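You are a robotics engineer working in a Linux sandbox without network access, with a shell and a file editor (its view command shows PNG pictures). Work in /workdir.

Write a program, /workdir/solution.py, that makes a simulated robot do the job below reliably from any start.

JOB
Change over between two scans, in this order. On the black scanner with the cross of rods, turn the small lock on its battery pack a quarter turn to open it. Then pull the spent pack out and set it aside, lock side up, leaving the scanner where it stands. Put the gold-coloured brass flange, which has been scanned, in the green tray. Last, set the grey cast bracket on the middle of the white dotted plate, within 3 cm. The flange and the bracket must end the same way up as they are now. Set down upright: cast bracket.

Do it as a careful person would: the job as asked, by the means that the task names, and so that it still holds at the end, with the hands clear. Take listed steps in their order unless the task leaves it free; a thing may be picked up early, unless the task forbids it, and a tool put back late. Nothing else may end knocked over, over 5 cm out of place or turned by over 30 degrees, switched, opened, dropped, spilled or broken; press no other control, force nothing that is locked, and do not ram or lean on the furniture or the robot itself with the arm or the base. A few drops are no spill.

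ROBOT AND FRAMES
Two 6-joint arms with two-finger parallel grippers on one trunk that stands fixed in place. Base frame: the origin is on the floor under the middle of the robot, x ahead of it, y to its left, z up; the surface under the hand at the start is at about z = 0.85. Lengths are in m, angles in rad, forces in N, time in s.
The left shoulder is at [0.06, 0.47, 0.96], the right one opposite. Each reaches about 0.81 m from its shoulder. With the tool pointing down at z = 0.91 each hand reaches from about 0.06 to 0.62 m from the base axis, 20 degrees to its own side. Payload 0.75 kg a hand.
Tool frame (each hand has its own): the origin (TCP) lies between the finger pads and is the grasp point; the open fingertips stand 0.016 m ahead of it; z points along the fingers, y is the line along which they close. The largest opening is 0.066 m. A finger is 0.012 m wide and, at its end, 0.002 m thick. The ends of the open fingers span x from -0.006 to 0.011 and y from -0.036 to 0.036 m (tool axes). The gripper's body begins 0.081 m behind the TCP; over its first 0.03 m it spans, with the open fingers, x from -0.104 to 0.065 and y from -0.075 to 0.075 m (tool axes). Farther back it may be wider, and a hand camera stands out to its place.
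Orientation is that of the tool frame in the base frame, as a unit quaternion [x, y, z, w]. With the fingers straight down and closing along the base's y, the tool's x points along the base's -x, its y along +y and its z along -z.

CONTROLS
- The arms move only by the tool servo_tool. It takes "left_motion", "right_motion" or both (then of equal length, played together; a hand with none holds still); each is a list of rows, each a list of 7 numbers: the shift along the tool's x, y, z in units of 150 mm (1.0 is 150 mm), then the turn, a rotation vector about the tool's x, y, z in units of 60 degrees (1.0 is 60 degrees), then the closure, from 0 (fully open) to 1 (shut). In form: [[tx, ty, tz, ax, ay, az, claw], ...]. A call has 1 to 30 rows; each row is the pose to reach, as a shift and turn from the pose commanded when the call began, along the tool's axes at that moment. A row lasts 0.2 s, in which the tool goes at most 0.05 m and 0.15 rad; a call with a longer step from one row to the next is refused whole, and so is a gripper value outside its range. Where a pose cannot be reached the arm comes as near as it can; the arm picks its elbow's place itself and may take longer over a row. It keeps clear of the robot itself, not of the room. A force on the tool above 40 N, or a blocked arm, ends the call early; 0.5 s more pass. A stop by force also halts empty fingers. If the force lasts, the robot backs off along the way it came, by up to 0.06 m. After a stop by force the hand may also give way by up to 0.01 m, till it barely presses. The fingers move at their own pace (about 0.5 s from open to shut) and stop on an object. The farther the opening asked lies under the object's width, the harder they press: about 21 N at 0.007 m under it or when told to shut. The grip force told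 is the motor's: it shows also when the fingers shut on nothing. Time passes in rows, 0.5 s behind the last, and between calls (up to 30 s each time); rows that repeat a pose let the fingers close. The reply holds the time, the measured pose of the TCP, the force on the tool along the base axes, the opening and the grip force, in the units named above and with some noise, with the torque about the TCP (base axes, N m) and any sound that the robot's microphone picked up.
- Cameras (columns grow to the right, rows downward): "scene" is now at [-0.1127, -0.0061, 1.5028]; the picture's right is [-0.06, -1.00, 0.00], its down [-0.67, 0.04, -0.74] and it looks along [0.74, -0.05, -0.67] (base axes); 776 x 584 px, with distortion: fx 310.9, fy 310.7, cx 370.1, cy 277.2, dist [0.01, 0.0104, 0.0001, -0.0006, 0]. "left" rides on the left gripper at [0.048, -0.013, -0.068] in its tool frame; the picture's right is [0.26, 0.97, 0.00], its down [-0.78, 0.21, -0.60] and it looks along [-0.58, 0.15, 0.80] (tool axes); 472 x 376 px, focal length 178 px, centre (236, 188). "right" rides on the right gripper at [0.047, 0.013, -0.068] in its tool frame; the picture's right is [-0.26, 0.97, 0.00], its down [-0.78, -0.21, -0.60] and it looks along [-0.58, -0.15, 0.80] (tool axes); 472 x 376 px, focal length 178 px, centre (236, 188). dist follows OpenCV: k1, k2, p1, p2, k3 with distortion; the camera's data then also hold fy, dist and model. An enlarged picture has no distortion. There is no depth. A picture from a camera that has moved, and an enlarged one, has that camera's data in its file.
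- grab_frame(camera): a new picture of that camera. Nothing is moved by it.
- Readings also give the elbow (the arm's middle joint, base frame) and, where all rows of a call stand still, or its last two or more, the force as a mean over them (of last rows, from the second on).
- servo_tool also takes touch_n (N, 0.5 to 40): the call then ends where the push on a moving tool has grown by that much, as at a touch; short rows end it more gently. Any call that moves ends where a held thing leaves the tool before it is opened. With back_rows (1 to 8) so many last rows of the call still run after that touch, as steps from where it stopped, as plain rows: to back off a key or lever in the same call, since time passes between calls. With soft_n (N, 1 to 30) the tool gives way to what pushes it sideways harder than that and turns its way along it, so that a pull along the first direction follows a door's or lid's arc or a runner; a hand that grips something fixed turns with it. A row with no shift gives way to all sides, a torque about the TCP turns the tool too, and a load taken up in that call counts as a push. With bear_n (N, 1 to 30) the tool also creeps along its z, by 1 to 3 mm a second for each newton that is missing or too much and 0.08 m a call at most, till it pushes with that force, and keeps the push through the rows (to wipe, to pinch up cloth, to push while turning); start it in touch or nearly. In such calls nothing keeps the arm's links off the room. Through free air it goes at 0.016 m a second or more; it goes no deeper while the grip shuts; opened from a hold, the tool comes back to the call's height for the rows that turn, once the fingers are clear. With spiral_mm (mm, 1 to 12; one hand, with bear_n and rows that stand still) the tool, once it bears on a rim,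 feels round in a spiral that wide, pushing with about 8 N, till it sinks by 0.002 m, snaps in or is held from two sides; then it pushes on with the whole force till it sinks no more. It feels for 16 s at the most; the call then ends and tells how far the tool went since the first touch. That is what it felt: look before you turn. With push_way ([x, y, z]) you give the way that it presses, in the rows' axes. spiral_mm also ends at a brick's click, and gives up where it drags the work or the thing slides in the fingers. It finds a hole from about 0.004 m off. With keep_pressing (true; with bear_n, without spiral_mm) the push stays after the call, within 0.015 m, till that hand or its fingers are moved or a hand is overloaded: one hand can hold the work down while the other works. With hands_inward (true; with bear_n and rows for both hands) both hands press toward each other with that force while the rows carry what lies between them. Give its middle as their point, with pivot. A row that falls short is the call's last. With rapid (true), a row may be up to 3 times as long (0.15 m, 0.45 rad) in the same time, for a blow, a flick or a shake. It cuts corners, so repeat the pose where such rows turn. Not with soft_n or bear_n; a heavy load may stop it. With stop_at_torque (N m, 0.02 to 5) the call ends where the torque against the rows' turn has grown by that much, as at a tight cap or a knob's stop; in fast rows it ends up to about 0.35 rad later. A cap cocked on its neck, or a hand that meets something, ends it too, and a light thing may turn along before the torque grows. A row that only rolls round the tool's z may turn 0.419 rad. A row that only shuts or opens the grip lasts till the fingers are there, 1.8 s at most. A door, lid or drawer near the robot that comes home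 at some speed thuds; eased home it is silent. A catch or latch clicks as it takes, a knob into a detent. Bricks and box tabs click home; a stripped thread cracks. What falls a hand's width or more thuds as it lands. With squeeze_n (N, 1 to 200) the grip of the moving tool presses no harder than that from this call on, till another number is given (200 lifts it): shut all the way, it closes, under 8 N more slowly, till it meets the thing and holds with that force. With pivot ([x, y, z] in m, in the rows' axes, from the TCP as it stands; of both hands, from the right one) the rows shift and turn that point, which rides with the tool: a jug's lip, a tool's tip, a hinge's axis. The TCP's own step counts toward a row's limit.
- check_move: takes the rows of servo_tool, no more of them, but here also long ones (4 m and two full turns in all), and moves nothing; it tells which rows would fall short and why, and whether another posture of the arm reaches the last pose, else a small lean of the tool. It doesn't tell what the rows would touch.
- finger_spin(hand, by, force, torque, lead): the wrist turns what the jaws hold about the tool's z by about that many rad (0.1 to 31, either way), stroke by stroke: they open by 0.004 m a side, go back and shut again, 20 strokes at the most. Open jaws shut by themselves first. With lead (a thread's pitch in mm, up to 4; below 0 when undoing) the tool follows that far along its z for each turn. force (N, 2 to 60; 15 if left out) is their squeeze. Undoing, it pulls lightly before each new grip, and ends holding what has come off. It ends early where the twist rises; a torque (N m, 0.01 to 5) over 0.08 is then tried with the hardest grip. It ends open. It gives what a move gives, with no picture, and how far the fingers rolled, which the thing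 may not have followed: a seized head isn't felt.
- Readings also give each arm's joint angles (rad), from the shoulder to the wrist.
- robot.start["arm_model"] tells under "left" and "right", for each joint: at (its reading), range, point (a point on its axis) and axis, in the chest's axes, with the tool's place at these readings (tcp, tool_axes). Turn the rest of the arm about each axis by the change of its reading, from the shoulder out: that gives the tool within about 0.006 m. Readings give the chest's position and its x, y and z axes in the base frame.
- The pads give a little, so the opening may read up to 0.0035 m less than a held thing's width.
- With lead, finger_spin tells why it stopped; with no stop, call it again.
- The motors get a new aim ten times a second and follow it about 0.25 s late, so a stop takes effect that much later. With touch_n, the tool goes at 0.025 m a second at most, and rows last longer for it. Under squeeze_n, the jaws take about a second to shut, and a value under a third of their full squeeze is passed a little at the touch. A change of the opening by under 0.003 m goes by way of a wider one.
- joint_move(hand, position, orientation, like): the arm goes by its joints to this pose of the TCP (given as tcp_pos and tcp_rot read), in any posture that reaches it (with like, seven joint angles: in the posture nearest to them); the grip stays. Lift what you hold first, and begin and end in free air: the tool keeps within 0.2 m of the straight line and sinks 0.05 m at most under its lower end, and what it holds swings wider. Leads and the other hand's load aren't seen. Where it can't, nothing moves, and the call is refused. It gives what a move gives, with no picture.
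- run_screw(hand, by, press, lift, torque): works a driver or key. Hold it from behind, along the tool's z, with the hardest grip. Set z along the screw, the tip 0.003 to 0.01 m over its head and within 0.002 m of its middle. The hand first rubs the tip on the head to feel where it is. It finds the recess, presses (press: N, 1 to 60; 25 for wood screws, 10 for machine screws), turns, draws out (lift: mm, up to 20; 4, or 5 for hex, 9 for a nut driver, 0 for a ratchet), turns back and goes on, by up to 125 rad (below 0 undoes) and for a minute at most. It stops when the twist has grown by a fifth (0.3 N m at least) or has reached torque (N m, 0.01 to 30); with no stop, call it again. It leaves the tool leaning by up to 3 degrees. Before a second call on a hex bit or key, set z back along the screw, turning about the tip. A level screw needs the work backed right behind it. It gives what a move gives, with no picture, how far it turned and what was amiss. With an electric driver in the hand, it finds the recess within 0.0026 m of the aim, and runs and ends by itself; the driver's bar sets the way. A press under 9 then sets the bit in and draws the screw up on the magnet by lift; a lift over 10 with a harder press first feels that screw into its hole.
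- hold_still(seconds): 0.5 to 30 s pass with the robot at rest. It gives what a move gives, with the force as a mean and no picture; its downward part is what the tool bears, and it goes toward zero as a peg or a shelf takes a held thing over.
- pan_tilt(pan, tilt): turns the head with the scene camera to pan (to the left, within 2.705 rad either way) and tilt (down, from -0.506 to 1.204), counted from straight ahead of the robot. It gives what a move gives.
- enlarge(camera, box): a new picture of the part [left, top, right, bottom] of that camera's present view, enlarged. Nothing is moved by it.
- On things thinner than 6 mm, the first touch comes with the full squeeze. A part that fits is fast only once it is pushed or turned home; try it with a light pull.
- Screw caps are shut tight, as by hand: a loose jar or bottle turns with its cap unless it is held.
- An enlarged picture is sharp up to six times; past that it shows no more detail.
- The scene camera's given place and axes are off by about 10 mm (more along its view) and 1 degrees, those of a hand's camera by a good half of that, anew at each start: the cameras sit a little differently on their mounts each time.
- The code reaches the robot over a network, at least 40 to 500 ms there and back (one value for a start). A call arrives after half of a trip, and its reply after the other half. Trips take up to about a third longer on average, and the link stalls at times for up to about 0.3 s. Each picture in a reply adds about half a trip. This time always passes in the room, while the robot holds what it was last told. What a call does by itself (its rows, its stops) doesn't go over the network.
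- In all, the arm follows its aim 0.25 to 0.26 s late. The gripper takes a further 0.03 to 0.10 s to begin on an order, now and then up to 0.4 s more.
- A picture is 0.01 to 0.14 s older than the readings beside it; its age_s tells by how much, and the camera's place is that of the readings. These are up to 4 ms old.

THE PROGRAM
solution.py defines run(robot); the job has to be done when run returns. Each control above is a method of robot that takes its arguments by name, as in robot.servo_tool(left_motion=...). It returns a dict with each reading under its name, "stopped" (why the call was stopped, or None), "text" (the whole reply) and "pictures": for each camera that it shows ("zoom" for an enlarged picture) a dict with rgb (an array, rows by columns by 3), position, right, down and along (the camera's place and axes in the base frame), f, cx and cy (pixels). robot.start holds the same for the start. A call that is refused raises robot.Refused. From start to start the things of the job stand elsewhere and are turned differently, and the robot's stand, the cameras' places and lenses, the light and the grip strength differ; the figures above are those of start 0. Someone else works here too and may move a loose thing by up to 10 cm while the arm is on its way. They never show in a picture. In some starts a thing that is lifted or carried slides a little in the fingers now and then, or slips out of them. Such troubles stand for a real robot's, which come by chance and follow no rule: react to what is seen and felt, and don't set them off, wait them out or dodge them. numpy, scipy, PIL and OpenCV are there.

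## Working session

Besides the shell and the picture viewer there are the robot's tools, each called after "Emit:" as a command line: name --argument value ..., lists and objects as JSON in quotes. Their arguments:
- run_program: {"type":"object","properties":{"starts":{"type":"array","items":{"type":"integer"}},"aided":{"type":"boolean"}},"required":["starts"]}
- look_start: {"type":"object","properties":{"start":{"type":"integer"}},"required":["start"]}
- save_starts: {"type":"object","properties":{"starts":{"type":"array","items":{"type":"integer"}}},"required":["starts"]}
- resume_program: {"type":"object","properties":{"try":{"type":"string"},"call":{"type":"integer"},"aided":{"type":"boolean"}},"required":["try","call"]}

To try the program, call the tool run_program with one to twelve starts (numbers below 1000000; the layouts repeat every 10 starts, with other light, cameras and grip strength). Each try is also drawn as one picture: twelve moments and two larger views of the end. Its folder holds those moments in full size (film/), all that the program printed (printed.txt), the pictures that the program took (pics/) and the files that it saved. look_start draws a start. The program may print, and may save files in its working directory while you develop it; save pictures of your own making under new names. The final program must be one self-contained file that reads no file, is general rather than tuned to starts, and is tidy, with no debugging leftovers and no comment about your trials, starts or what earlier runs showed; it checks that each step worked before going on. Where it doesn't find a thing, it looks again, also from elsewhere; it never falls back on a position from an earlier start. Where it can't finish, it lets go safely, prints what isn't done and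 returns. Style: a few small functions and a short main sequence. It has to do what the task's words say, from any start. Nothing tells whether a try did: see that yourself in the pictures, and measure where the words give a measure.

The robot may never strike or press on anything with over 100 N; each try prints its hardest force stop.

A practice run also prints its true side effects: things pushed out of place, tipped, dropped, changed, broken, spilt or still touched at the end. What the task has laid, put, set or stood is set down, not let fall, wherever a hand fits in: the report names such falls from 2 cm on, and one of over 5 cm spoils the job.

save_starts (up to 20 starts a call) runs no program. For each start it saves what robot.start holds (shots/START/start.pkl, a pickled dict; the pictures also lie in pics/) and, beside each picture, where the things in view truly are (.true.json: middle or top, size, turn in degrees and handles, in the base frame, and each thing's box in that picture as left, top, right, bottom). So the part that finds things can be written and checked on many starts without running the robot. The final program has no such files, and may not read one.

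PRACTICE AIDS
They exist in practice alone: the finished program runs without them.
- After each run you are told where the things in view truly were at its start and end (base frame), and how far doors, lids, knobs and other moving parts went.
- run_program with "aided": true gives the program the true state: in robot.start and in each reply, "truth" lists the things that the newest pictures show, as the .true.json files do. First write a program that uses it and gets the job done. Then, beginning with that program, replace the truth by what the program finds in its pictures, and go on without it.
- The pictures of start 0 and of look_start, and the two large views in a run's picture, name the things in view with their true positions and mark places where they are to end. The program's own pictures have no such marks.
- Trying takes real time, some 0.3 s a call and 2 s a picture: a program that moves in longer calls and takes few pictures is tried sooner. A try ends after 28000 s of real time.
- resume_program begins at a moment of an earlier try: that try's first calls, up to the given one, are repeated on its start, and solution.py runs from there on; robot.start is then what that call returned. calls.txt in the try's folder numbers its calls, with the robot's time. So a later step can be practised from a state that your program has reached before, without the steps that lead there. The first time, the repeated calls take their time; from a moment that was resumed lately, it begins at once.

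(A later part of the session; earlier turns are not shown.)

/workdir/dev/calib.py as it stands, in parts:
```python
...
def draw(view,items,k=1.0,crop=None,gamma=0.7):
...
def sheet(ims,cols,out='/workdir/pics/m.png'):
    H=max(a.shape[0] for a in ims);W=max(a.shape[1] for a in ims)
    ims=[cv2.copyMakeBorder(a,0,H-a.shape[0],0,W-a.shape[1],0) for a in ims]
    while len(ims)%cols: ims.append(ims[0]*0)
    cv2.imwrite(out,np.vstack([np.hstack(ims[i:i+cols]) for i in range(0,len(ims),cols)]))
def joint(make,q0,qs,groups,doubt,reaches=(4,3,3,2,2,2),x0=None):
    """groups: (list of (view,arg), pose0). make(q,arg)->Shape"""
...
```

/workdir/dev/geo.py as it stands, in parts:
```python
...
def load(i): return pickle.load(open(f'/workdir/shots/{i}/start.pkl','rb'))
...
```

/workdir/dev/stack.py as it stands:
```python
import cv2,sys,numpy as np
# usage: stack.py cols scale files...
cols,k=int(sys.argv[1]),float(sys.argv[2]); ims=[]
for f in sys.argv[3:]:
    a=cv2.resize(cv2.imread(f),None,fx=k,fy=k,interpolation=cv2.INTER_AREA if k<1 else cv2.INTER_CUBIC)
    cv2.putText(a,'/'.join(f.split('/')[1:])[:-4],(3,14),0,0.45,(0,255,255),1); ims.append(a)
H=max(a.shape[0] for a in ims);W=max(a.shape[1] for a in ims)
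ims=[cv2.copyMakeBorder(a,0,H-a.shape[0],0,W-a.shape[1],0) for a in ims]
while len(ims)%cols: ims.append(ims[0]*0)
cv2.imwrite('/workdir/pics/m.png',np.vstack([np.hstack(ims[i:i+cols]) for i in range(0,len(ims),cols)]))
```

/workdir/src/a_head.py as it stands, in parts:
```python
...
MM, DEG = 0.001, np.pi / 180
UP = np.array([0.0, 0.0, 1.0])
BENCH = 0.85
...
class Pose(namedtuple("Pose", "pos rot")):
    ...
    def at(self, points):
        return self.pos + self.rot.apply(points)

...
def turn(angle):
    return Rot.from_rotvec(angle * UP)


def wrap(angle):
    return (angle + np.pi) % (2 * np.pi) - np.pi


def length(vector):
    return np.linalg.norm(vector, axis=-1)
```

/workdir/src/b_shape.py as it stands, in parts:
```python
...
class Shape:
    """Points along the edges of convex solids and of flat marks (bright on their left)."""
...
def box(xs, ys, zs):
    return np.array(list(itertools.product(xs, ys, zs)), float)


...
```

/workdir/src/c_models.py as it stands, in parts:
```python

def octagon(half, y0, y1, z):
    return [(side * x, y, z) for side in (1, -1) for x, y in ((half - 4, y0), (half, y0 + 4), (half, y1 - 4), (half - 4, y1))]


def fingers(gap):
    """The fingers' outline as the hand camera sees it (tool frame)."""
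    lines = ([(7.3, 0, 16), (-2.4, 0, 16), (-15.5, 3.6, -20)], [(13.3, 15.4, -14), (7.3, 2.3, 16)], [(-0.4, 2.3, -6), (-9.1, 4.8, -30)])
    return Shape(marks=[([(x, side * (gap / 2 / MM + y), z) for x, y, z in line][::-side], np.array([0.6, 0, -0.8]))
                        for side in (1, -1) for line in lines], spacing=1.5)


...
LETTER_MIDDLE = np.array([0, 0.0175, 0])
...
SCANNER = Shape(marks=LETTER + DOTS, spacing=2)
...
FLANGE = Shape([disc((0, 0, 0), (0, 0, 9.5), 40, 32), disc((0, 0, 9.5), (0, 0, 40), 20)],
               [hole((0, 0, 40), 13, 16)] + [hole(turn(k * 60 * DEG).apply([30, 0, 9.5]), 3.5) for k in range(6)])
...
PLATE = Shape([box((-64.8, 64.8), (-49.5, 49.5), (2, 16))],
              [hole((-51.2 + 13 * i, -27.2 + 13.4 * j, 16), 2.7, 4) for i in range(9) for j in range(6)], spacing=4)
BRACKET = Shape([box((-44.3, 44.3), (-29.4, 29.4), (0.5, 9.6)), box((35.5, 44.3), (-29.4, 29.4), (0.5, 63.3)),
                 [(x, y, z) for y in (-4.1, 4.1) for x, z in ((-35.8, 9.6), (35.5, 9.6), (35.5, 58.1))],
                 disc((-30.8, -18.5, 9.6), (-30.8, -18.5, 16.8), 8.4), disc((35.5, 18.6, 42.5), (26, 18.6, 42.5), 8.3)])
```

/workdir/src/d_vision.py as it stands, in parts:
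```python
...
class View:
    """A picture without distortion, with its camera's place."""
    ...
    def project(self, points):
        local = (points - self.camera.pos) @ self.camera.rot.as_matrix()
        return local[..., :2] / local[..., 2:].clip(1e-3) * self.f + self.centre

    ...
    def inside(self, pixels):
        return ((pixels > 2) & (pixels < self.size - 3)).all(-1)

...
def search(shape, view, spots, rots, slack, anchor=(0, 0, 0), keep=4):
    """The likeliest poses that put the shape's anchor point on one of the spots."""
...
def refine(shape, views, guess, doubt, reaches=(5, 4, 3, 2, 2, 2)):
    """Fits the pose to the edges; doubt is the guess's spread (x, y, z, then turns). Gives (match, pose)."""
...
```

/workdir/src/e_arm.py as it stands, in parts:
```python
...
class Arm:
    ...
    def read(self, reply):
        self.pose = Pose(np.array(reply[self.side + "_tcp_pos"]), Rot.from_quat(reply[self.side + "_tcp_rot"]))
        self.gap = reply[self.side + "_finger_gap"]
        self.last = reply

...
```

```bash
cd /workdir && head -48 runs/013_start7/printed.txt | cut -c1-260; python3 dev/stack.py 2 0.85 runs/013_start7/d0[1-6]*.png
```

```text
mount left 0.65 [ 5.   2.6 -7.7] [-0.3 -0.1 -0.1]
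tilt 44.0 flip 1 rolls [ 61.7  21.5 -37.5]
  settle [ 2.5  5.9 -4. ] [-0.1  0.2 -0.1]
  settle [0.3 1.  5.9] [-0.3 -0.4 -0.4]
  settle [ 1.3 -0.1  0.5] [-0.3 -0.3 -0.6]
fit 0.78 [ 0.  -1.8  1.5] [-0.7 -0.3 -3. ]
  settle [-1.1  0.6 -5.7] [0.4 0.5 0. ]
  settle [-0.1  0.1  5.3] [ 0.2 -0.2  0.2]
  settle [ 0.5 -1.7  3.3] [-0.1 -0.4 -0.2]
fit 0.74 [-0.   0.7  0.6] [-0.9 -0.2 -2.6]
  settle [-0.2 -0.3 -6.3] [ 0.3  0.4 -0.1]
  settle [0.8 2.3 0.3] [0.2 0.3 0.2]
  settle [0.4 0.  3.7] [0.  0.3 0. ]
  settle [ 0.8 -0.9 -1.4] [ 0.   0.1 -0.2]
  settle [-2.3 -0.6  3.8] [-0.   0.2 -0.1]
  settle [ 0.3 -2.3  5.5] [-0.5 -0.9 -0.3]
  settle [-0.7 -2.7  4.8] [-0.4 -1.1 -0.4]
  settle [-2.2 -2.2  3.6] [-0.5 -1.5 -0.5]
  settle [-1.8 -2.2  3.9] [-0.8 -1.5 -0.6]
  settle [ 1.5 -2.4  6.1] [-1.  -2.7 -0.8]
down t 38.7 pos [ 702.1  223.8 1008.6] F [-2.0, -6.2, 18.8] T [0.08, -0.11, 0.05] gap 17.8 0.1 q [0.408, 0.737, 0.0, 0.82, -0.202, 0.798, -1.107]
shut t 41.7 pos [ 702.8  227.1 1008. ] F [-16.2, 1.2, 12.2] T [0.09, -0.12, 0.08] gap 5.6 33.1 q [0.403, 0.735, 0.0, 0.822, -0.201, 0.799, -1.11]
   TRUE shut -0.0 ([0.753, 0.229, 0.939], 94.0, 0) ([0.703, 0.226, 0.971], [0.036, 0.05, 0.03], 94.0, 0)
turn t 44.9 pos [ 704.8  226.6 1010.9] F [-21.5, 5.0, 12.8] T [0.2, -0.12, -0.04] gap 4.4 33.0 q [0.408, 0.766, 0.0, 0.749, -0.215, 0.864, -0.684]
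   TRUE turn 19.3 ([0.753, 0.229, 0.939], 94.0, 0) ([0.703, 0.226, 0.971], [0.036, 0.05, 0.03], 94.0, 0)
turn t 48.5 pos [ 706.1  229.4 1013.8] F [-24.4, 7.9, 11.5] T [-0.09, -0.56, -0.16] gap 3.3 32.8 q [0.4, 0.771, 0.0, 0.726, -0.195, 0.881, -0.066]
   TRUE turn 62.7 ([0.753, 0.229, 0.939], 94.0, 0) ([0.703, 0.226, 0.971], [0.036, 0.05, 0.03], 94.0, 0)
STOP t: 50.9
left_tcp_pos: [0.7063, 0.2302, 1.0141]
left_tcp_rot: [0.162, 0.909, -0.003, 0.383]
left_wrist_force: [10.4, -4.9, 6.7]
left_ft_torque: [0.05, 0.5, 0.12]
left_finger_gap: 0.003
left_gripper_force: 32.7
left_joint angles: [0.4, 0.77, 0.0, 0.731, -0.199, 0.878, 0.113]
left_elbow: [0.2918, 0.372, 1.1341]
right_tcp_pos: [0.262, -0.1245, 1.1639]
right_tcp_rot: [-0.001, 1.0, -0.005, -0.002]
right_wrist_force: [-0.3, -0.2, 0.7]
right_ft_torque: [-0.03, -0.04, 0.03]
right_finger_gap: 0.0659
right_gripper_force: 0.1
right_joint angles: [1.042, 0.246, 0.0, 0.887, 0.0, 2.021, 1.04]
right_elbow: [0
turn t 50.9 pos [ 706.3  230.2 1014.1] F [10.4, -4.9, 6.7] T [0.05, 0.5, 0.12] gap 3.0 32.7 q [0.4, 0.77, 0.0, 0.731, -0.199, 0.878, 0.113]
   TRUE turn 70.9 ([0.753, 0.229, 0.94], 94.0, 0) ([0.703, 0.226, 0.972], [0.036, 0.05, 0.03], 94.0, 0)
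   TRUE open 70.9 ([0.753, 0.229, 0.939], 94.0, 0) ([0.703, 0.226, 0.971], [0.036, 0.05, 0.03], 94.0, 0)
cand 0 180 46.0 12.93
```

View /workdir/pics/m.png

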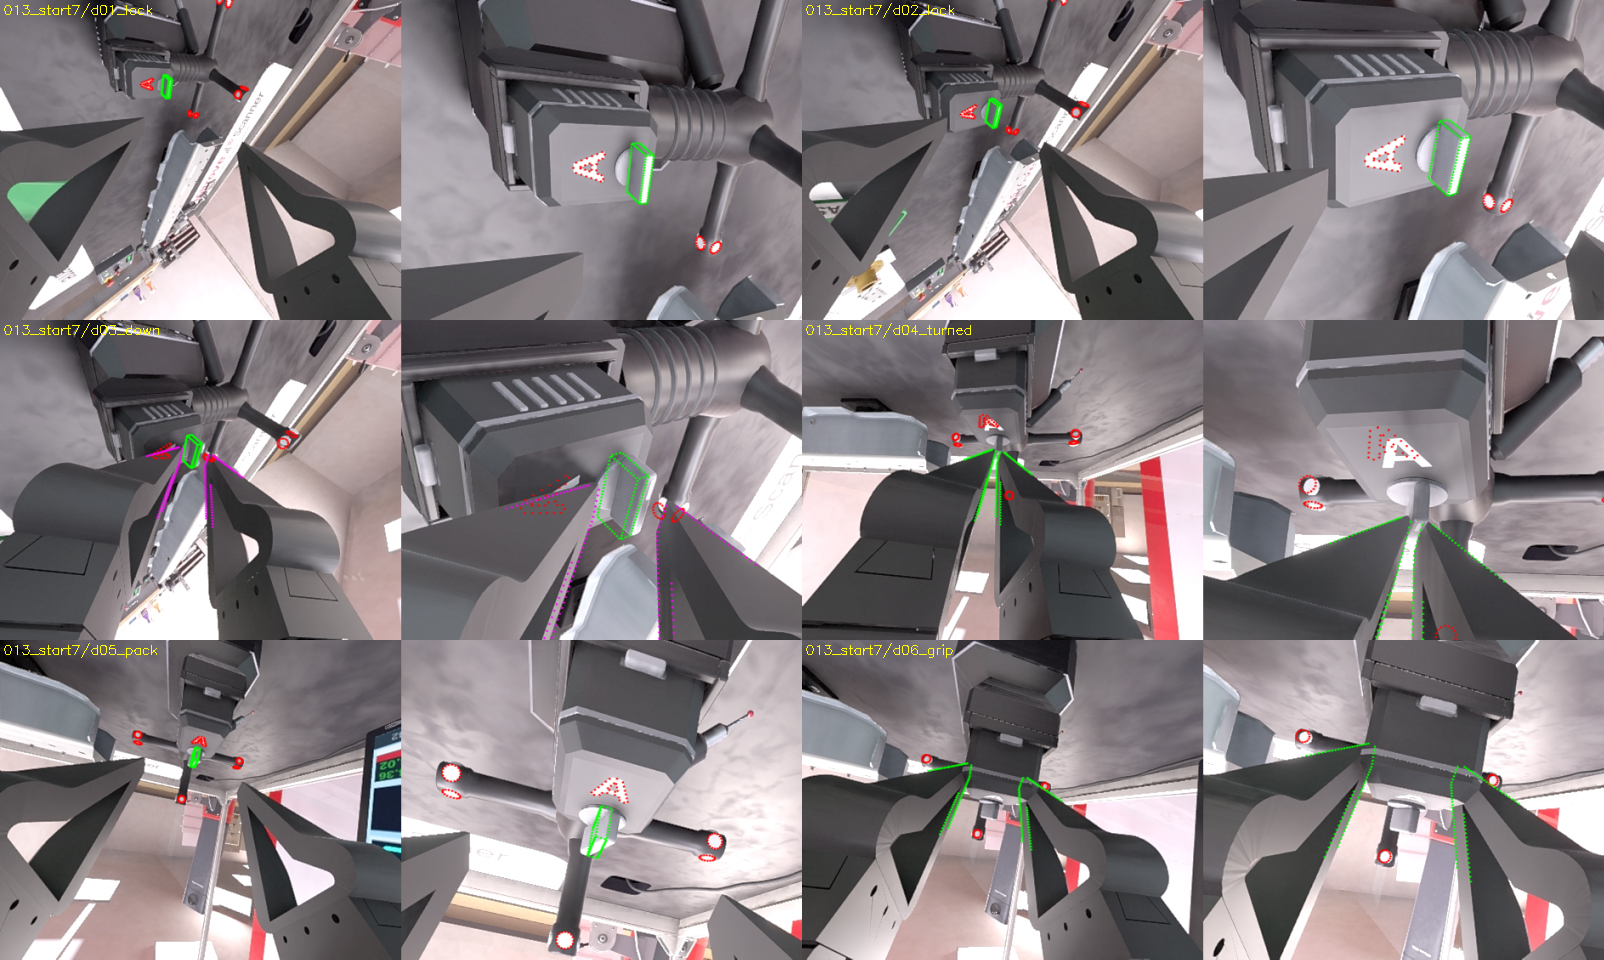

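View /workdir/runs/013_start7/film.png

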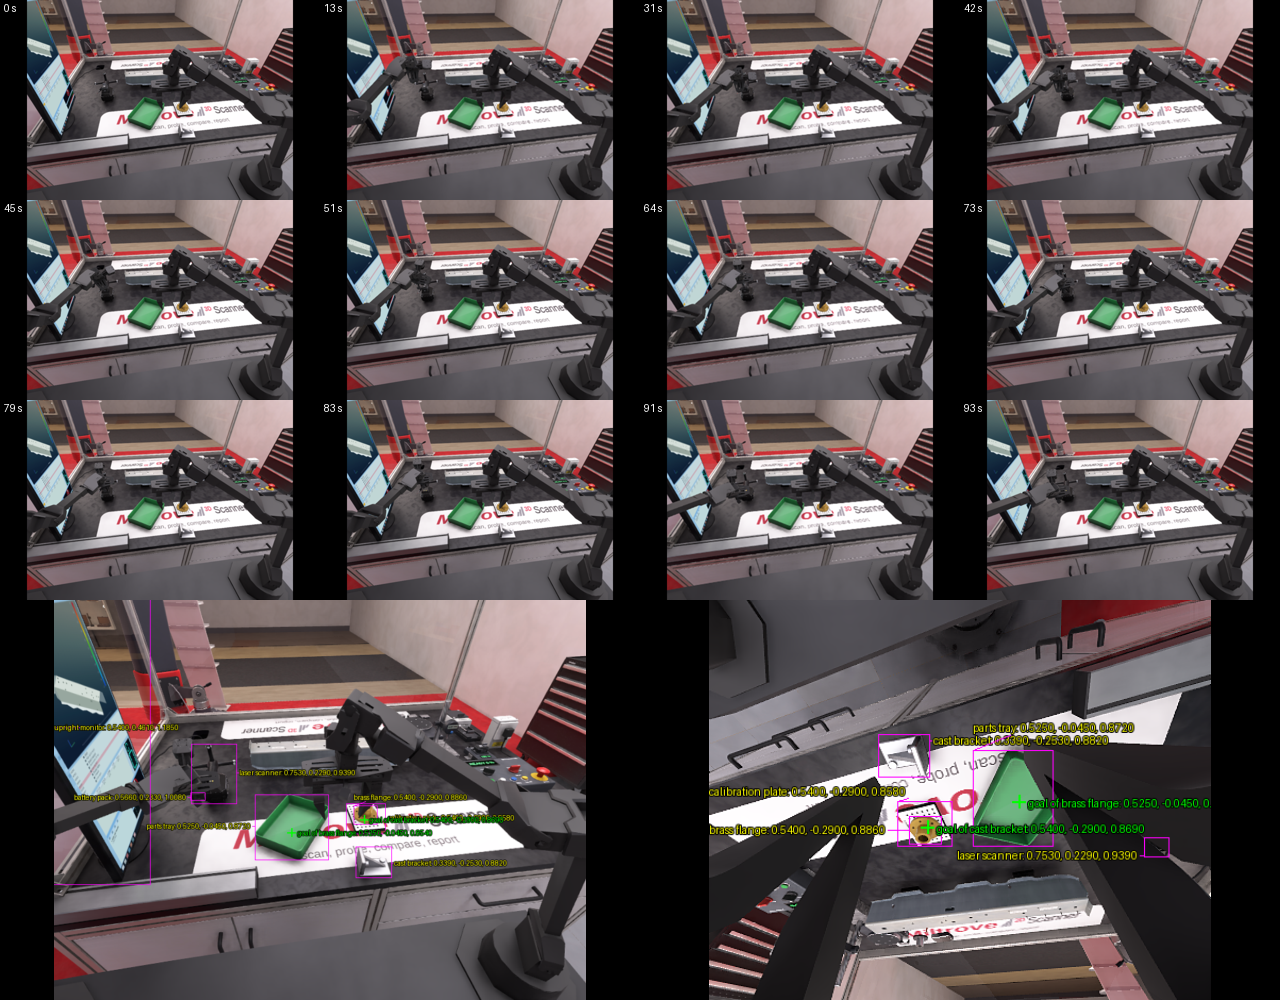

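```bash
cd /workdir && cat dev/scn.py dev/brk.py | cut -c1-240; python3 - <<'EOF'
import pickle,cv2,numpy as np
ims=[]
for s in (21,22,26,27):
    d=pickle.load(open(f'/workdir/runs/007_start{s}/data.pkl','rb'))
    print(s,d['scene']['f'],d['wide_l']['f'],d['wide_r']['f'])
    ims.append(np.vstack([cv2.resize(d[k]['rgb'][:,:,::-1],None,fx=0.52,fy=0.52,interpolation=cv2.INTER_AREA) for k in ('scene','wide_l','wide_r')]))
cv2.imwrite('/workdir/pics/m.png',np.hstack(ims))
EOF
```

```text
from calib import *
def octo(hx,y0,y1,c,z): return [(s*x,y,z) for s in (1,-1) for x,y in ((hx-c,y0),(hx,y0+c),(hx,y1-c),(hx-c,y1))]
def make(q,arg=None):
    yh,zh,Ld,r,rd,ay,k,wl,wt,wh,px,py0,py1,pc,bx,by0,by1,bc,bz,dr,dh=q; k=k/1409
    outer=[(687,0),(174,1409),(-174,1409),(-687,0),(-394,0),(-269,360),(269,360),(394,0),(687,0)]; inner=[(202,582),(-202,582),(0,1192),(202,582)]
    marks=[([(x*k,ay+y*k,0) for x,y in l],UP) for l in (outer,inner)]
    for a in np.array([(1,0,0),(-1,0,0),(0,0,1.)]):
        b=np.cross(a,[0,1,0])
        for n in (np.array([0,1.,0]),np.array([0,-1.,0]),b,-b): marks.append((ring(np.array([0,yh,zh])+a*Ld+n*r,rd,n,8),n))
    solids=[box((-wl,wl),(-wt,wt),(dh,wh)),disc((0,0,0),(0,0,dh),dr,16),octo(px,py0,py1,pc,0)+octo(bx,by0,by1,bc,bz)+octo(bx,by0,by1,bc,-25)]
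    return Shape(solids,marks,1.5)
q0=[-103.2,-44.6,79.1,8.5,4,12.2,12.3,10,1.8,11.9,15,-11.2,33.4,4.2,18.3,-14.4,36.1,4.1,-7,8.5,1.5]
sh=make(q0); G=[]
sm=make(q0); keep=sm.marked
for k in ('points','ways','n1','n2','marked'): setattr(sm,k,getattr(sm,k)[keep])
P='../runs/006_start3/pics/'; L3=np.array([0.586,0.345,0.987])
E0=[([-3.0,1.7,7.7],[.35,-1.34,.9]),([-1,3.6,5.4],[-.26,-.1,1.05]),([-3.7,-1.9,7.5],[.96,-.2,2.3]),([-6.7,.3,5.8],[-.4,-1.3,-.1])]
for (z,w),(t,r) in zip((('018','017'),('022','021'),('029','028'),('036','035')),E0):
    G.append(([(View(loadpic(P+z+'_zoom.png')),0),(View(loadpic(P+w+'_left.png')),0)],Pose(L3+np.array(t)*MM,Rot.from_rotvec(np.array(r)*DEG)*turn(49*DEG))))
g=np.arange(-50,50,1.5)*MM; doubt=[10*MM,10*MM,8*MM,1*DEG,1*DEG,1.5*DEG]
for f in sorted(glob.glob('../runs/007_start*/data.pkl')):
    d=pickle.load(open(f,'rb')); T=d['truth']; V=View(d['scanner']); c=np.array(T['scanner battery lock']['pivot'])
    cand=search(sm,V,np.array([c+(x,y,0) for x in g for y in g]),[turn((T['laser scanner']['yaw']+a)*DEG) for a in (-2,0,2)],3)
    m,p=max((refine(sm,[V],p,doubt) for p in cand),key=lambda t:t[0]); print(round(m,2),((p.pos-c)*1000).round(0),end='; '); G.append(([(V,0)],p))
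q,P,E=joint(make,q0,[2]*len(q0),G,doubt,(4,4,3,3,2,2,2)); print(q.round(2))
sh=make(q); sheet([draw(vs[0][0],[(sh,p)],1.05,(vs[0][0].project(p.at([0,0.0,0.0])),180)) for (vs,_),p in zip(G[:4],P)],4)
from calib import *
def make(q,arg=None):
    hx,hy,H,tb,tw,g,gx,gz,bx,by,br,bh,wy,wz,wr,wh=q
    return Shape([box((-hx,hx),(-hy,hy),(0.5,tb)),box((hx-tw,hx),(-hy,hy),(0.5,H)),
        [(x,y,z) for y in(-g,g) for x,z in((gx,tb),(hx-tw,tb),(hx-tw,gz))],disc((bx,by,tb),(bx,by,tb+bh),br),disc((hx-tw,wy,wz),(hx-tw-wh,wy,wz),wr)],spacing=3)
q0=[44.2,29.4,63.3,9.3,8.7,4.1,-35.9,57.9,-31,-18.6,8.5,7.1,18,43,8,9]
D=[pickle.load(open(f,'rb')) for f in sorted(glob.glob('../runs/007_start*/data.pkl'))]
items=[(View(d['bracket']),np.array(d['truth']['cast bracket']['centre']),d['truth']['cast bracket']['yaw']) for d in D]
items+=[(View(loadpic('../runs/004_start0/pics/003_zoom.png')),np.array([0.376,-0.219,0]),174),(View(loadpic('../runs/004_start1/pics/003_zoom.png')),np.array([0.33,-0.141,0]),-63)]
G=[];sh=make(q0); g=np.arange(-50,50,2)*MM; doubt=[10*MM,10*MM,8*MM,1*DEG,1*DEG,1.5*DEG]
for V,c,yaw in items:
    spots=np.array([(c[0]+x,c[1]+y,BENCH) for x in g for y in g])
    cand=search(sh,V,spots,[turn(yaw*DEG)],3)
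    m,p=max((refine(sh,[V],p,doubt) for p in cand),key=lambda t:t[0]); print(round(m,2),((p.pos-c)[:2]*1000).round(0),end='; '); G.append(([(V,0)],p))
q,P,E=joint(make,q0,[1,1,1]+[3]*13,G,doubt,(6,5,5,4,4,3,3,3)); print(q.round(1))
sh=make(q); sheet([draw(vs[0][0],[(sh,p)],0.85,(vs[0][0].project(p.at([0,0,0.03])),180)) for (vs,_),p in zip(G,P)],5)
21 405.6 1016.6 812.9
22 373.5 936.6 748.5
26 311.9 779.4 625.6
27 378.0 947.6 757.6
```

View /workdir/pics/m.png

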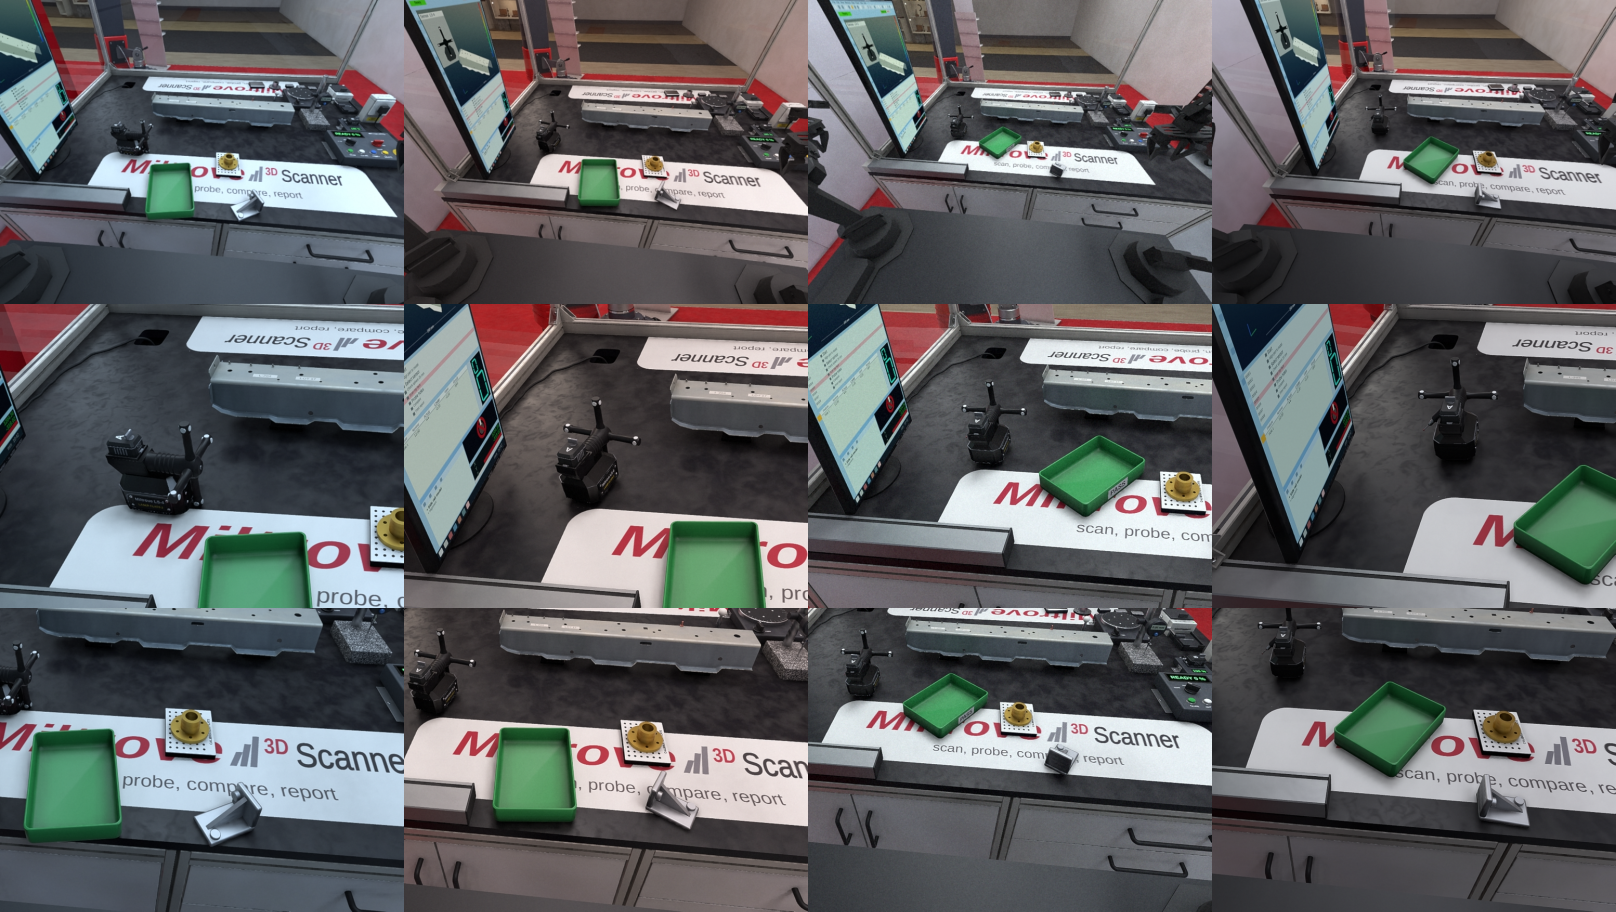

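```bash
cd /workdir/dev && cat > tray.py <<'EOF'
from calib import *
def rounded(hx,hy,r,z):
    return [(sx*(hx-r)+r*np.cos(a),sy*(hy-r)+r*np.sin(a),z) for k,(sx,sy) in enumerate(((1,1),(-1,1),(-1,-1),(1,-1))) for a in (k*90+np.array([0,30,60,90]))*DEG]
def make(q,arg=None):
    hx,hy,r,h,bx,by,w=q
    inner=rounded(hx-w,hy-w,r-w,h); 
    return Shape([rounded(hx,hy,r,h)+rounded(bx,by,r,1)],[((inner+inner[:1])[::-1],UP)],spacing=6)
q0=[110,80,15,45,108,78,5]
D=[pickle.load(open(f,'rb')) for f in sorted(glob.glob('../runs/007_start*/data.pkl'))]
G=[];sh=make(q0); g=np.arange(-50,50,3)*MM; doubt=[10*MM,10*MM,8*MM,1*DEG,1*DEG,1.5*DEG]
for d in D:
    V=View(d['wide_r']); t=d['truth']['pass tray']; c=np.array(t['top'])
    spots=np.array([(c[0]+x,c[1]+y,BENCH) for x in g for y in g])
    cand=search(sh,V,spots,[turn(t['yaw']*DEG)],3)
    m,p=max((refine(sh,[V],p,doubt) for p in cand),key=lambda t:t[0]); print(round(m,2),((p.pos-c)[:2]*1000).round(0),end='; '); G.append(([(V,0)],p))
q,P,E=joint(make,q0,[1,1,3,1,3,3,2],G,doubt,(6,5,5,4,4,3,3,3)); print(q.round(1))
sh=make(q); sheet([draw(vs[0][0],[(sh,p)],1.3,(vs[0][0].project(p.at([0,0,0.03])),150)) for (vs,_),p in zip(G,P)],4)
EOF
python3 tray.py
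```

```text
0.55 [-16.  11.]; 0.58 [-4. -5.]; 0.59 [-1. -9.]; 0.59 [-6.  4.]; 0.71 [31. 12.]; 0.66 [ 8. -4.]; 0.71 [14. -3.]; 0.56 [-5.  2.]; match 0.7050909565144501 med 0.3014304633107057
[110.1  80.   11.3  42.5 109.6  79.6   3.3]
```

View /workdir/pics/m.png

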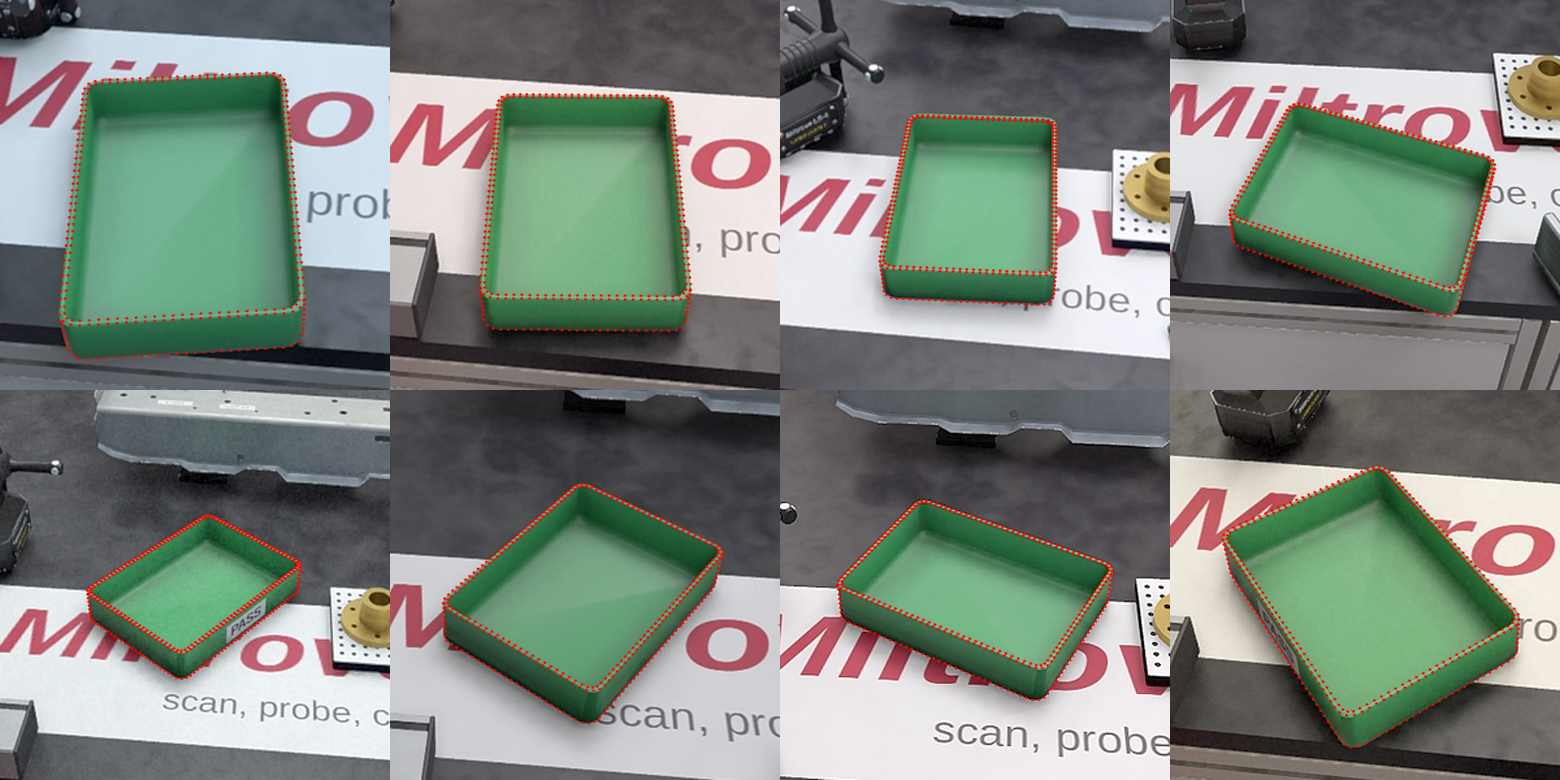

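```bash
cd /workdir && python3 - <<'EOF'
s=open('src/c_models.py').read()
i=s.index("\ndef octagon"); j=s.index("def fingers")
s=s[:i]+"\n"+s[j:]
s+='''TRAY = Shape([box((-110, 110), (-80, 80), (1, 42.5))],
             [([(x * 106.7, y * 76.7, 42.5) for x, y in ((1, 1), (1, -1), (-1, -1), (-1, 1), (1, 1))], UP)], spacing=8)
'''
open('src/c_models.py','w').write(s)
EOF
cd dev; cat > rough.py <<'EOF'
from calib import *
import time
def lattice(centre, half, step):
    axes = [np.linspace(-h, h, int(2 * h / step + 1.5)) for h in half]
    return centre + np.stack(np.meshgrid(*axes), -1).reshape(-1, 3)
def tinted(low,high):
    def hint(view):
        hue, sat, val = cv2.split(cv2.cvtColor(view.rgb, cv2.COLOR_RGB2HSV))
        return (hue >= low) & (hue <= high) & (sat > 80) & (val > 25)
    return hint
def white_on_black(view):
    g=cv2.GaussianBlur(view.grey,(0,0),0.7); k=int(0.016*view.f)|1
    back=cv2.medianBlur((g*255).astype(np.uint8),2*k+1)/255
    return (g-back>0.12)&(back<0.55)
def grey(view):
    hue, sat, val = cv2.split(cv2.cvtColor(cv2.blur(view.rgb,(5,5)), cv2.COLOR_RGB2HSV))
    return (sat<70)
D=[pickle.load(open(f,'rb')) for f in sorted(glob.glob('../runs/007_start*/data.pkl'))]
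which=sys.argv[1]
spec={'scanner':(SCANNER,'wide_l',0.987,LETTER_MIDDLE,white_on_black,72,360,3,2,'laser scanner'),
 'bracket':(BRACKET,'wide_r',0.85,[0.01,0,0.02],grey,36,360,4,2,'cast bracket'),
 'flange':(FLANGE,'wide_r',0.866,[0,0,0.02],tinted(12,32),4,60,3,2,'brass flange'),
 'plate':(PLATE,'wide_r',0.85,[0,0,0.016],lambda v:v.grey>0,18,180,4,2,'calibration plate'),
 'tray':(TRAY,'wide_r',0.85,[0,0,0.03],tinted(42,85),45,180,5,4,'pass tray')}
sh,key,z,anchor,hint,n,per,step,slack,name=spec[which]; ims=[]
for d in D:
    t0=time.time(); V=View(d[key]); T=d['truth']; c=np.array(T['scanner battery lock']['pivot'] if which=='scanner' else T[name].get('centre',T[name].get('top')))
    spots=lattice([0.52,0,z+anchor[2]],[0.28,0.5,0],step*MM); px=V.project(spots); ok=V.inside(px); spots,px=spots[ok],px[ok].round().astype(int)
    H=hint(V); M=cv2.dilate(H.astype(np.uint8),np.ones((3,3))); spots=spots[M[px[:,1],px[:,0]]>0]
    cand=search(sh,V,spots,[turn(k*per/n*DEG) for k in range(n)],slack,anchor,keep=6); t1=time.time()
    R=[refine(sh,[V],p,[10*MM,10*MM,6*MM,1*DEG,1*DEG,4*DEG]) for p in cand]
    print(len(spots),'%.1f %.1f'%(t1-t0,time.time()-t1),' | '.join('%.2f d%d a%d'%(m,length((p.pos-c)[:2])*1000,wrap((p.yaw-T[name]['yaw']*DEG)*360/per)/DEG*per/360) for m,p in R))
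    ims.append(cv2.resize(np.where(H[...,None],[0,0,255],V.rgb[:,:,::-1]).astype(np.uint8),None,fx=0.5,fy=0.5))
sheet(ims,4)
EOF
for w in flange tray plate bracket scanner; do echo $w; python3 rough.py $w; done
```

```text
flange
692 0.5 0.1 0.70 d15 a0 | 0.70 d15 a-1
747 0.3 0.1 0.68 d7 a0 | 0.68 d8 a-2 | 0.28 d11 a1 | 0.27 d468 a-14 | 0.26 d12 a-18 | 0.28 d15 a14
863 0.4 0.1 0.67 d11 a0 | 0.66 d12 a-2 | 0.49 d13 a12 | 0.40 d18 a4 | 0.46 d14 a-11 | 0.30 d386 a-29
747 0.3 0.1 0.69 d9 a1 | 0.67 d9 a-1 | 0.32 d26 a-11 | 0.31 d26 a0 | 0.30 d57 a28 | 0.29 d56 a1
813 0.3 0.1 0.73 d36 a0 | 0.71 d36 a-3 | 0.38 d28 a29 | 0.36 d29 a-1 | 0.31 d5 a15 | 0.32 d5 a-13
783 0.3 0.1 0.64 d15 a0 | 0.64 d15 a-2 | 0.33 d11 a-2 | 0.32 d14 a28 | 0.33 d4 a-14 | 0.32 d59 a11
834 0.3 0.1 0.72 d19 a0 | 0.73 d20 a-1 | 0.73 d18 a-1 | 0.35 d8 a-3 | 0.36 d17 a26 | 0.27 d447 a29
1012 0.6 0.1 0.72 d6 a0 | 0.73 d6 a-2 | 0.34 d481 a15 | 0.35 d482 a-14 | 0.32 d367 a-15 | 0.29 d481 a15
tray
1691 2.8 0.1 0.64 d17 a0 | 0.32 d57 a1 | 0.24 d22 a-6 | 0.28 d42 a89 | 0.26 d12 a6 | 0.19 d74 a87
1545 2.4 0.1 0.64 d4 a0 | 0.37 d54 a-4 | 0.37 d48 a-89 | 0.27 d17 a9 | 0.33 d76 a0 | 0.31 d55 a89
1870 2.6 0.1 0.61 d7 a0 | 0.40 d36 a1 | 0.55 d8 a-2 | 0.36 d33 a-2 | 0.38 d42 a88 | 0.37 d40 a-89
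1688 2.3 0.1 0.60 d5 a1 | 0.42 d15 a1 | 0.27 d42 a9 | 0.26 d19 a-6 | 0.31 d53 a17 | 0.27 d7 a-5
1945 2.9 0.1 0.63 d43 a0 | 0.36 d8 a1 | 0.33 d27 a12 | 0.39 d28 a-5 | 0.28 d15 a-15 | 0.31 d15 a14
1915 2.6 0.2 0.66 d15 a0 | 0.46 d45 a0 | 0.31 d17 a-5 | 0.26 d20 a11 | 0.31 d24 a-89 | 0.35 d69 a-89
1937 3.5 0.1 0.70 d20 a0 | 0.53 d20 a3 | 0.47 d22 a0 | 0.26 d37 a-78 | 0.43 d21 a-88 | 0.38 d20 a-89
1729 2.7 0.1 0.61 d2 a0 | 0.26 d17 a-11 | 0.34 d47 a0 | 0.24 d32 a8 | 0.24 d40 a7 | 0.34 d44 a89
plate
28314 27.0 0.1 0.59 d15 a0 | 0.33 d32 a-89 | 0.27 d19 a9 | 0.23 d26 a-80 | 0.25 d21 a-8 | 0.20 d27 a-72
30097 25.4 0.1 0.59 d6 a0 | 0.34 d14 a5 | 0.30 d16 a-8 | 0.34 d32 a-89 | 0.26 d612 a-4 | 0.24 d620 a-9
32736 25.2 0.1 0.58 d11 a0 | 0.44 d31 a0 | 0.30 d515 a-41 | 0.27 d520 a-49 | 0.35 d27 a88 | 0.29 d9 a8
33811 30.1 0.1 0.60 d10 a1 | 0.46 d11 a0 | 0.47 d13 a4 | 0.37 d3 a6 | 0.34 d16 a-7 | 0.37 d17 a-89
33532 29.7 0.1 0.57 d37 a0 | 0.44 d36 a3 | 0.40 d34 a0 | 0.37 d21 a88 | 0.31 d31 a-6 | 0.37 d18 a88
29847 25.0 0.1 0.59 d12 a0 | 0.29 d17 a9 | 0.43 d20 a0 | 0.33 d27 a89 | 0.31 d27 a-7 | 0.29 d25 a-7
30392 26.8 0.1 0.63 d17 a0 | 0.45 d22 a3 | 0.32 d579 a-47 | 0.32 d552 a40 | 0.33 d602 a44 | 0.36 d24 a-89
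29923 26.3 0.1 0.62 d5 a0 | 0.32 d31 a88 | 0.26 d488 a-1 | 0.30 d10 a6 | 0.27 d505 a9 | 0.26 d431 a-1
bracket
Still running in the background as job /tmp/bash_jobs.1000/f60bb0b73d23 (pid 2714).
```

```bash
cat /tmp/bash_jobs.1000/f60bb0b73d23/stdout | sed -n '/^bracket/,$p'; cat /tmp/bash_jobs.1000/f60bb0b73d23/stderr; cat /tmp/bash_jobs.1000/f60bb0b73d23/rc 2>/dev/null; ps aux | grep rough | head
```

```text
bracket
22886 38.2 0.2 0.63 d9 a1 | 0.54 d181 a152 | 0.52 d196 a-117 | 0.51 d563 a-97 | 0.48 d542 a-96 | 0.41 d185 a162
26704 49.0 0.2 0.63 d4 a0 | 0.40 d767 a149 | 0.42 d739 a142 | 0.48 d658 a148 | 0.44 d604 a149 | 0.43 d131 a38
28871 51.1 0.2 0.67 d11 a0 | 0.53 d644 a-75 | 0.56 d151 a154 | 0.50 d553 a-99 | 0.45 d503 a-10 | 0.55 d158 a-116
30083 57.9 0.2 0.69 d5 a0 | 0.46 d640 a75 | 0.49 d171 a-26 | 0.48 d166 a-19 | 0.43 d523 a77 | 0.51 d568 a81
29676 50.1 0.2 0.71 d38 a0 | 0.41 d687 a54 | 0.55 d188 a-60 | 0.52 d200 a29 | 0.48 d193 a-49 | 0.48 d183 a-67
25853 45.1 0.2 0.65 d14 a0 | 0.55 d643 a107 | 0.48 d662 a114 | 0.38 d189 a17 | 0.39 d647 a114 | 0.40 d186 a4
26241 43.7 0.2 0.72 d23 a0 | 0.54 d792 a-152 | 0.53 d703 a-179 | 0.48 d713 a-172 | 0.48 d659 a-70 | 0.46 d663 a-89
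26286 46.1 0.2 0.75 d5 a0 | 0.44 d667 a-157 | 0.47 d672 a-167 | 0.55 d128 a90 | 0.43 d644 a-70 | 0.44 d639 a173
scanner
1157 1.7 0.1 0.74 d23 a1 | 0.31 d108 a-133 | 0.28 d90 a-139 | 0.34 d36 a13 | 0.20 d33 a5 | 0.71 d22 a1
1497 2.2 0.1 0.70 d10 a0 | 0.33 d60 a15 | 0.35 d72 a-60 | 0.36 d53 a10 | 0.25 d107 a121 | 0.21 d113 a57
1559 2.1 0.1 0.32 d123 a157 | 0.27 d163 a147 | 0.30 d119 a65 | 0.31 d160 a-140 | 0.23 d170 a148 | 0.33 d176 a152
1560 2.1 0.0 0.80 d15 a1 | 0.22 d64 a-110 | 0.24 d176 a-97 | 0.39 d166 a89 | 0.23 d110 a107 | 0.42 d33 a-6
2146 2.6 0.0 0.76 d36 a0 | 0.34 d33 a9 | 0.26 d103 a127 | 0.32 d204 a104 | 0.30 d100 a109 | 0.31 d88 a101
1601 2.2 0.1 0.76 d15 a0 | 0.42 d34 a-4 | 0.39 d27 a7 | 0.24 d97 a98 | 0.19 d54 a105 | 0.23 d114 a99
1826 2.5 0.0 0.57 d217 a179 | 0.30 d17 a15 | 0.28 d125 a73 | 0.23 d88 a177 | 0.26 d128 a161 | 0.31 d29 a-27
1295 1.7 0.0 0.80 d2 a0 | 0.39 d43 a-63 | 0.28 d97 a125 | 0.25 d98 a136 | 0.32 d89 a116 | 0.38 d17 a10
0
agent     2867  0.0  0.0   4320  2648 ?        S    09:22   0:00 grep rough
```

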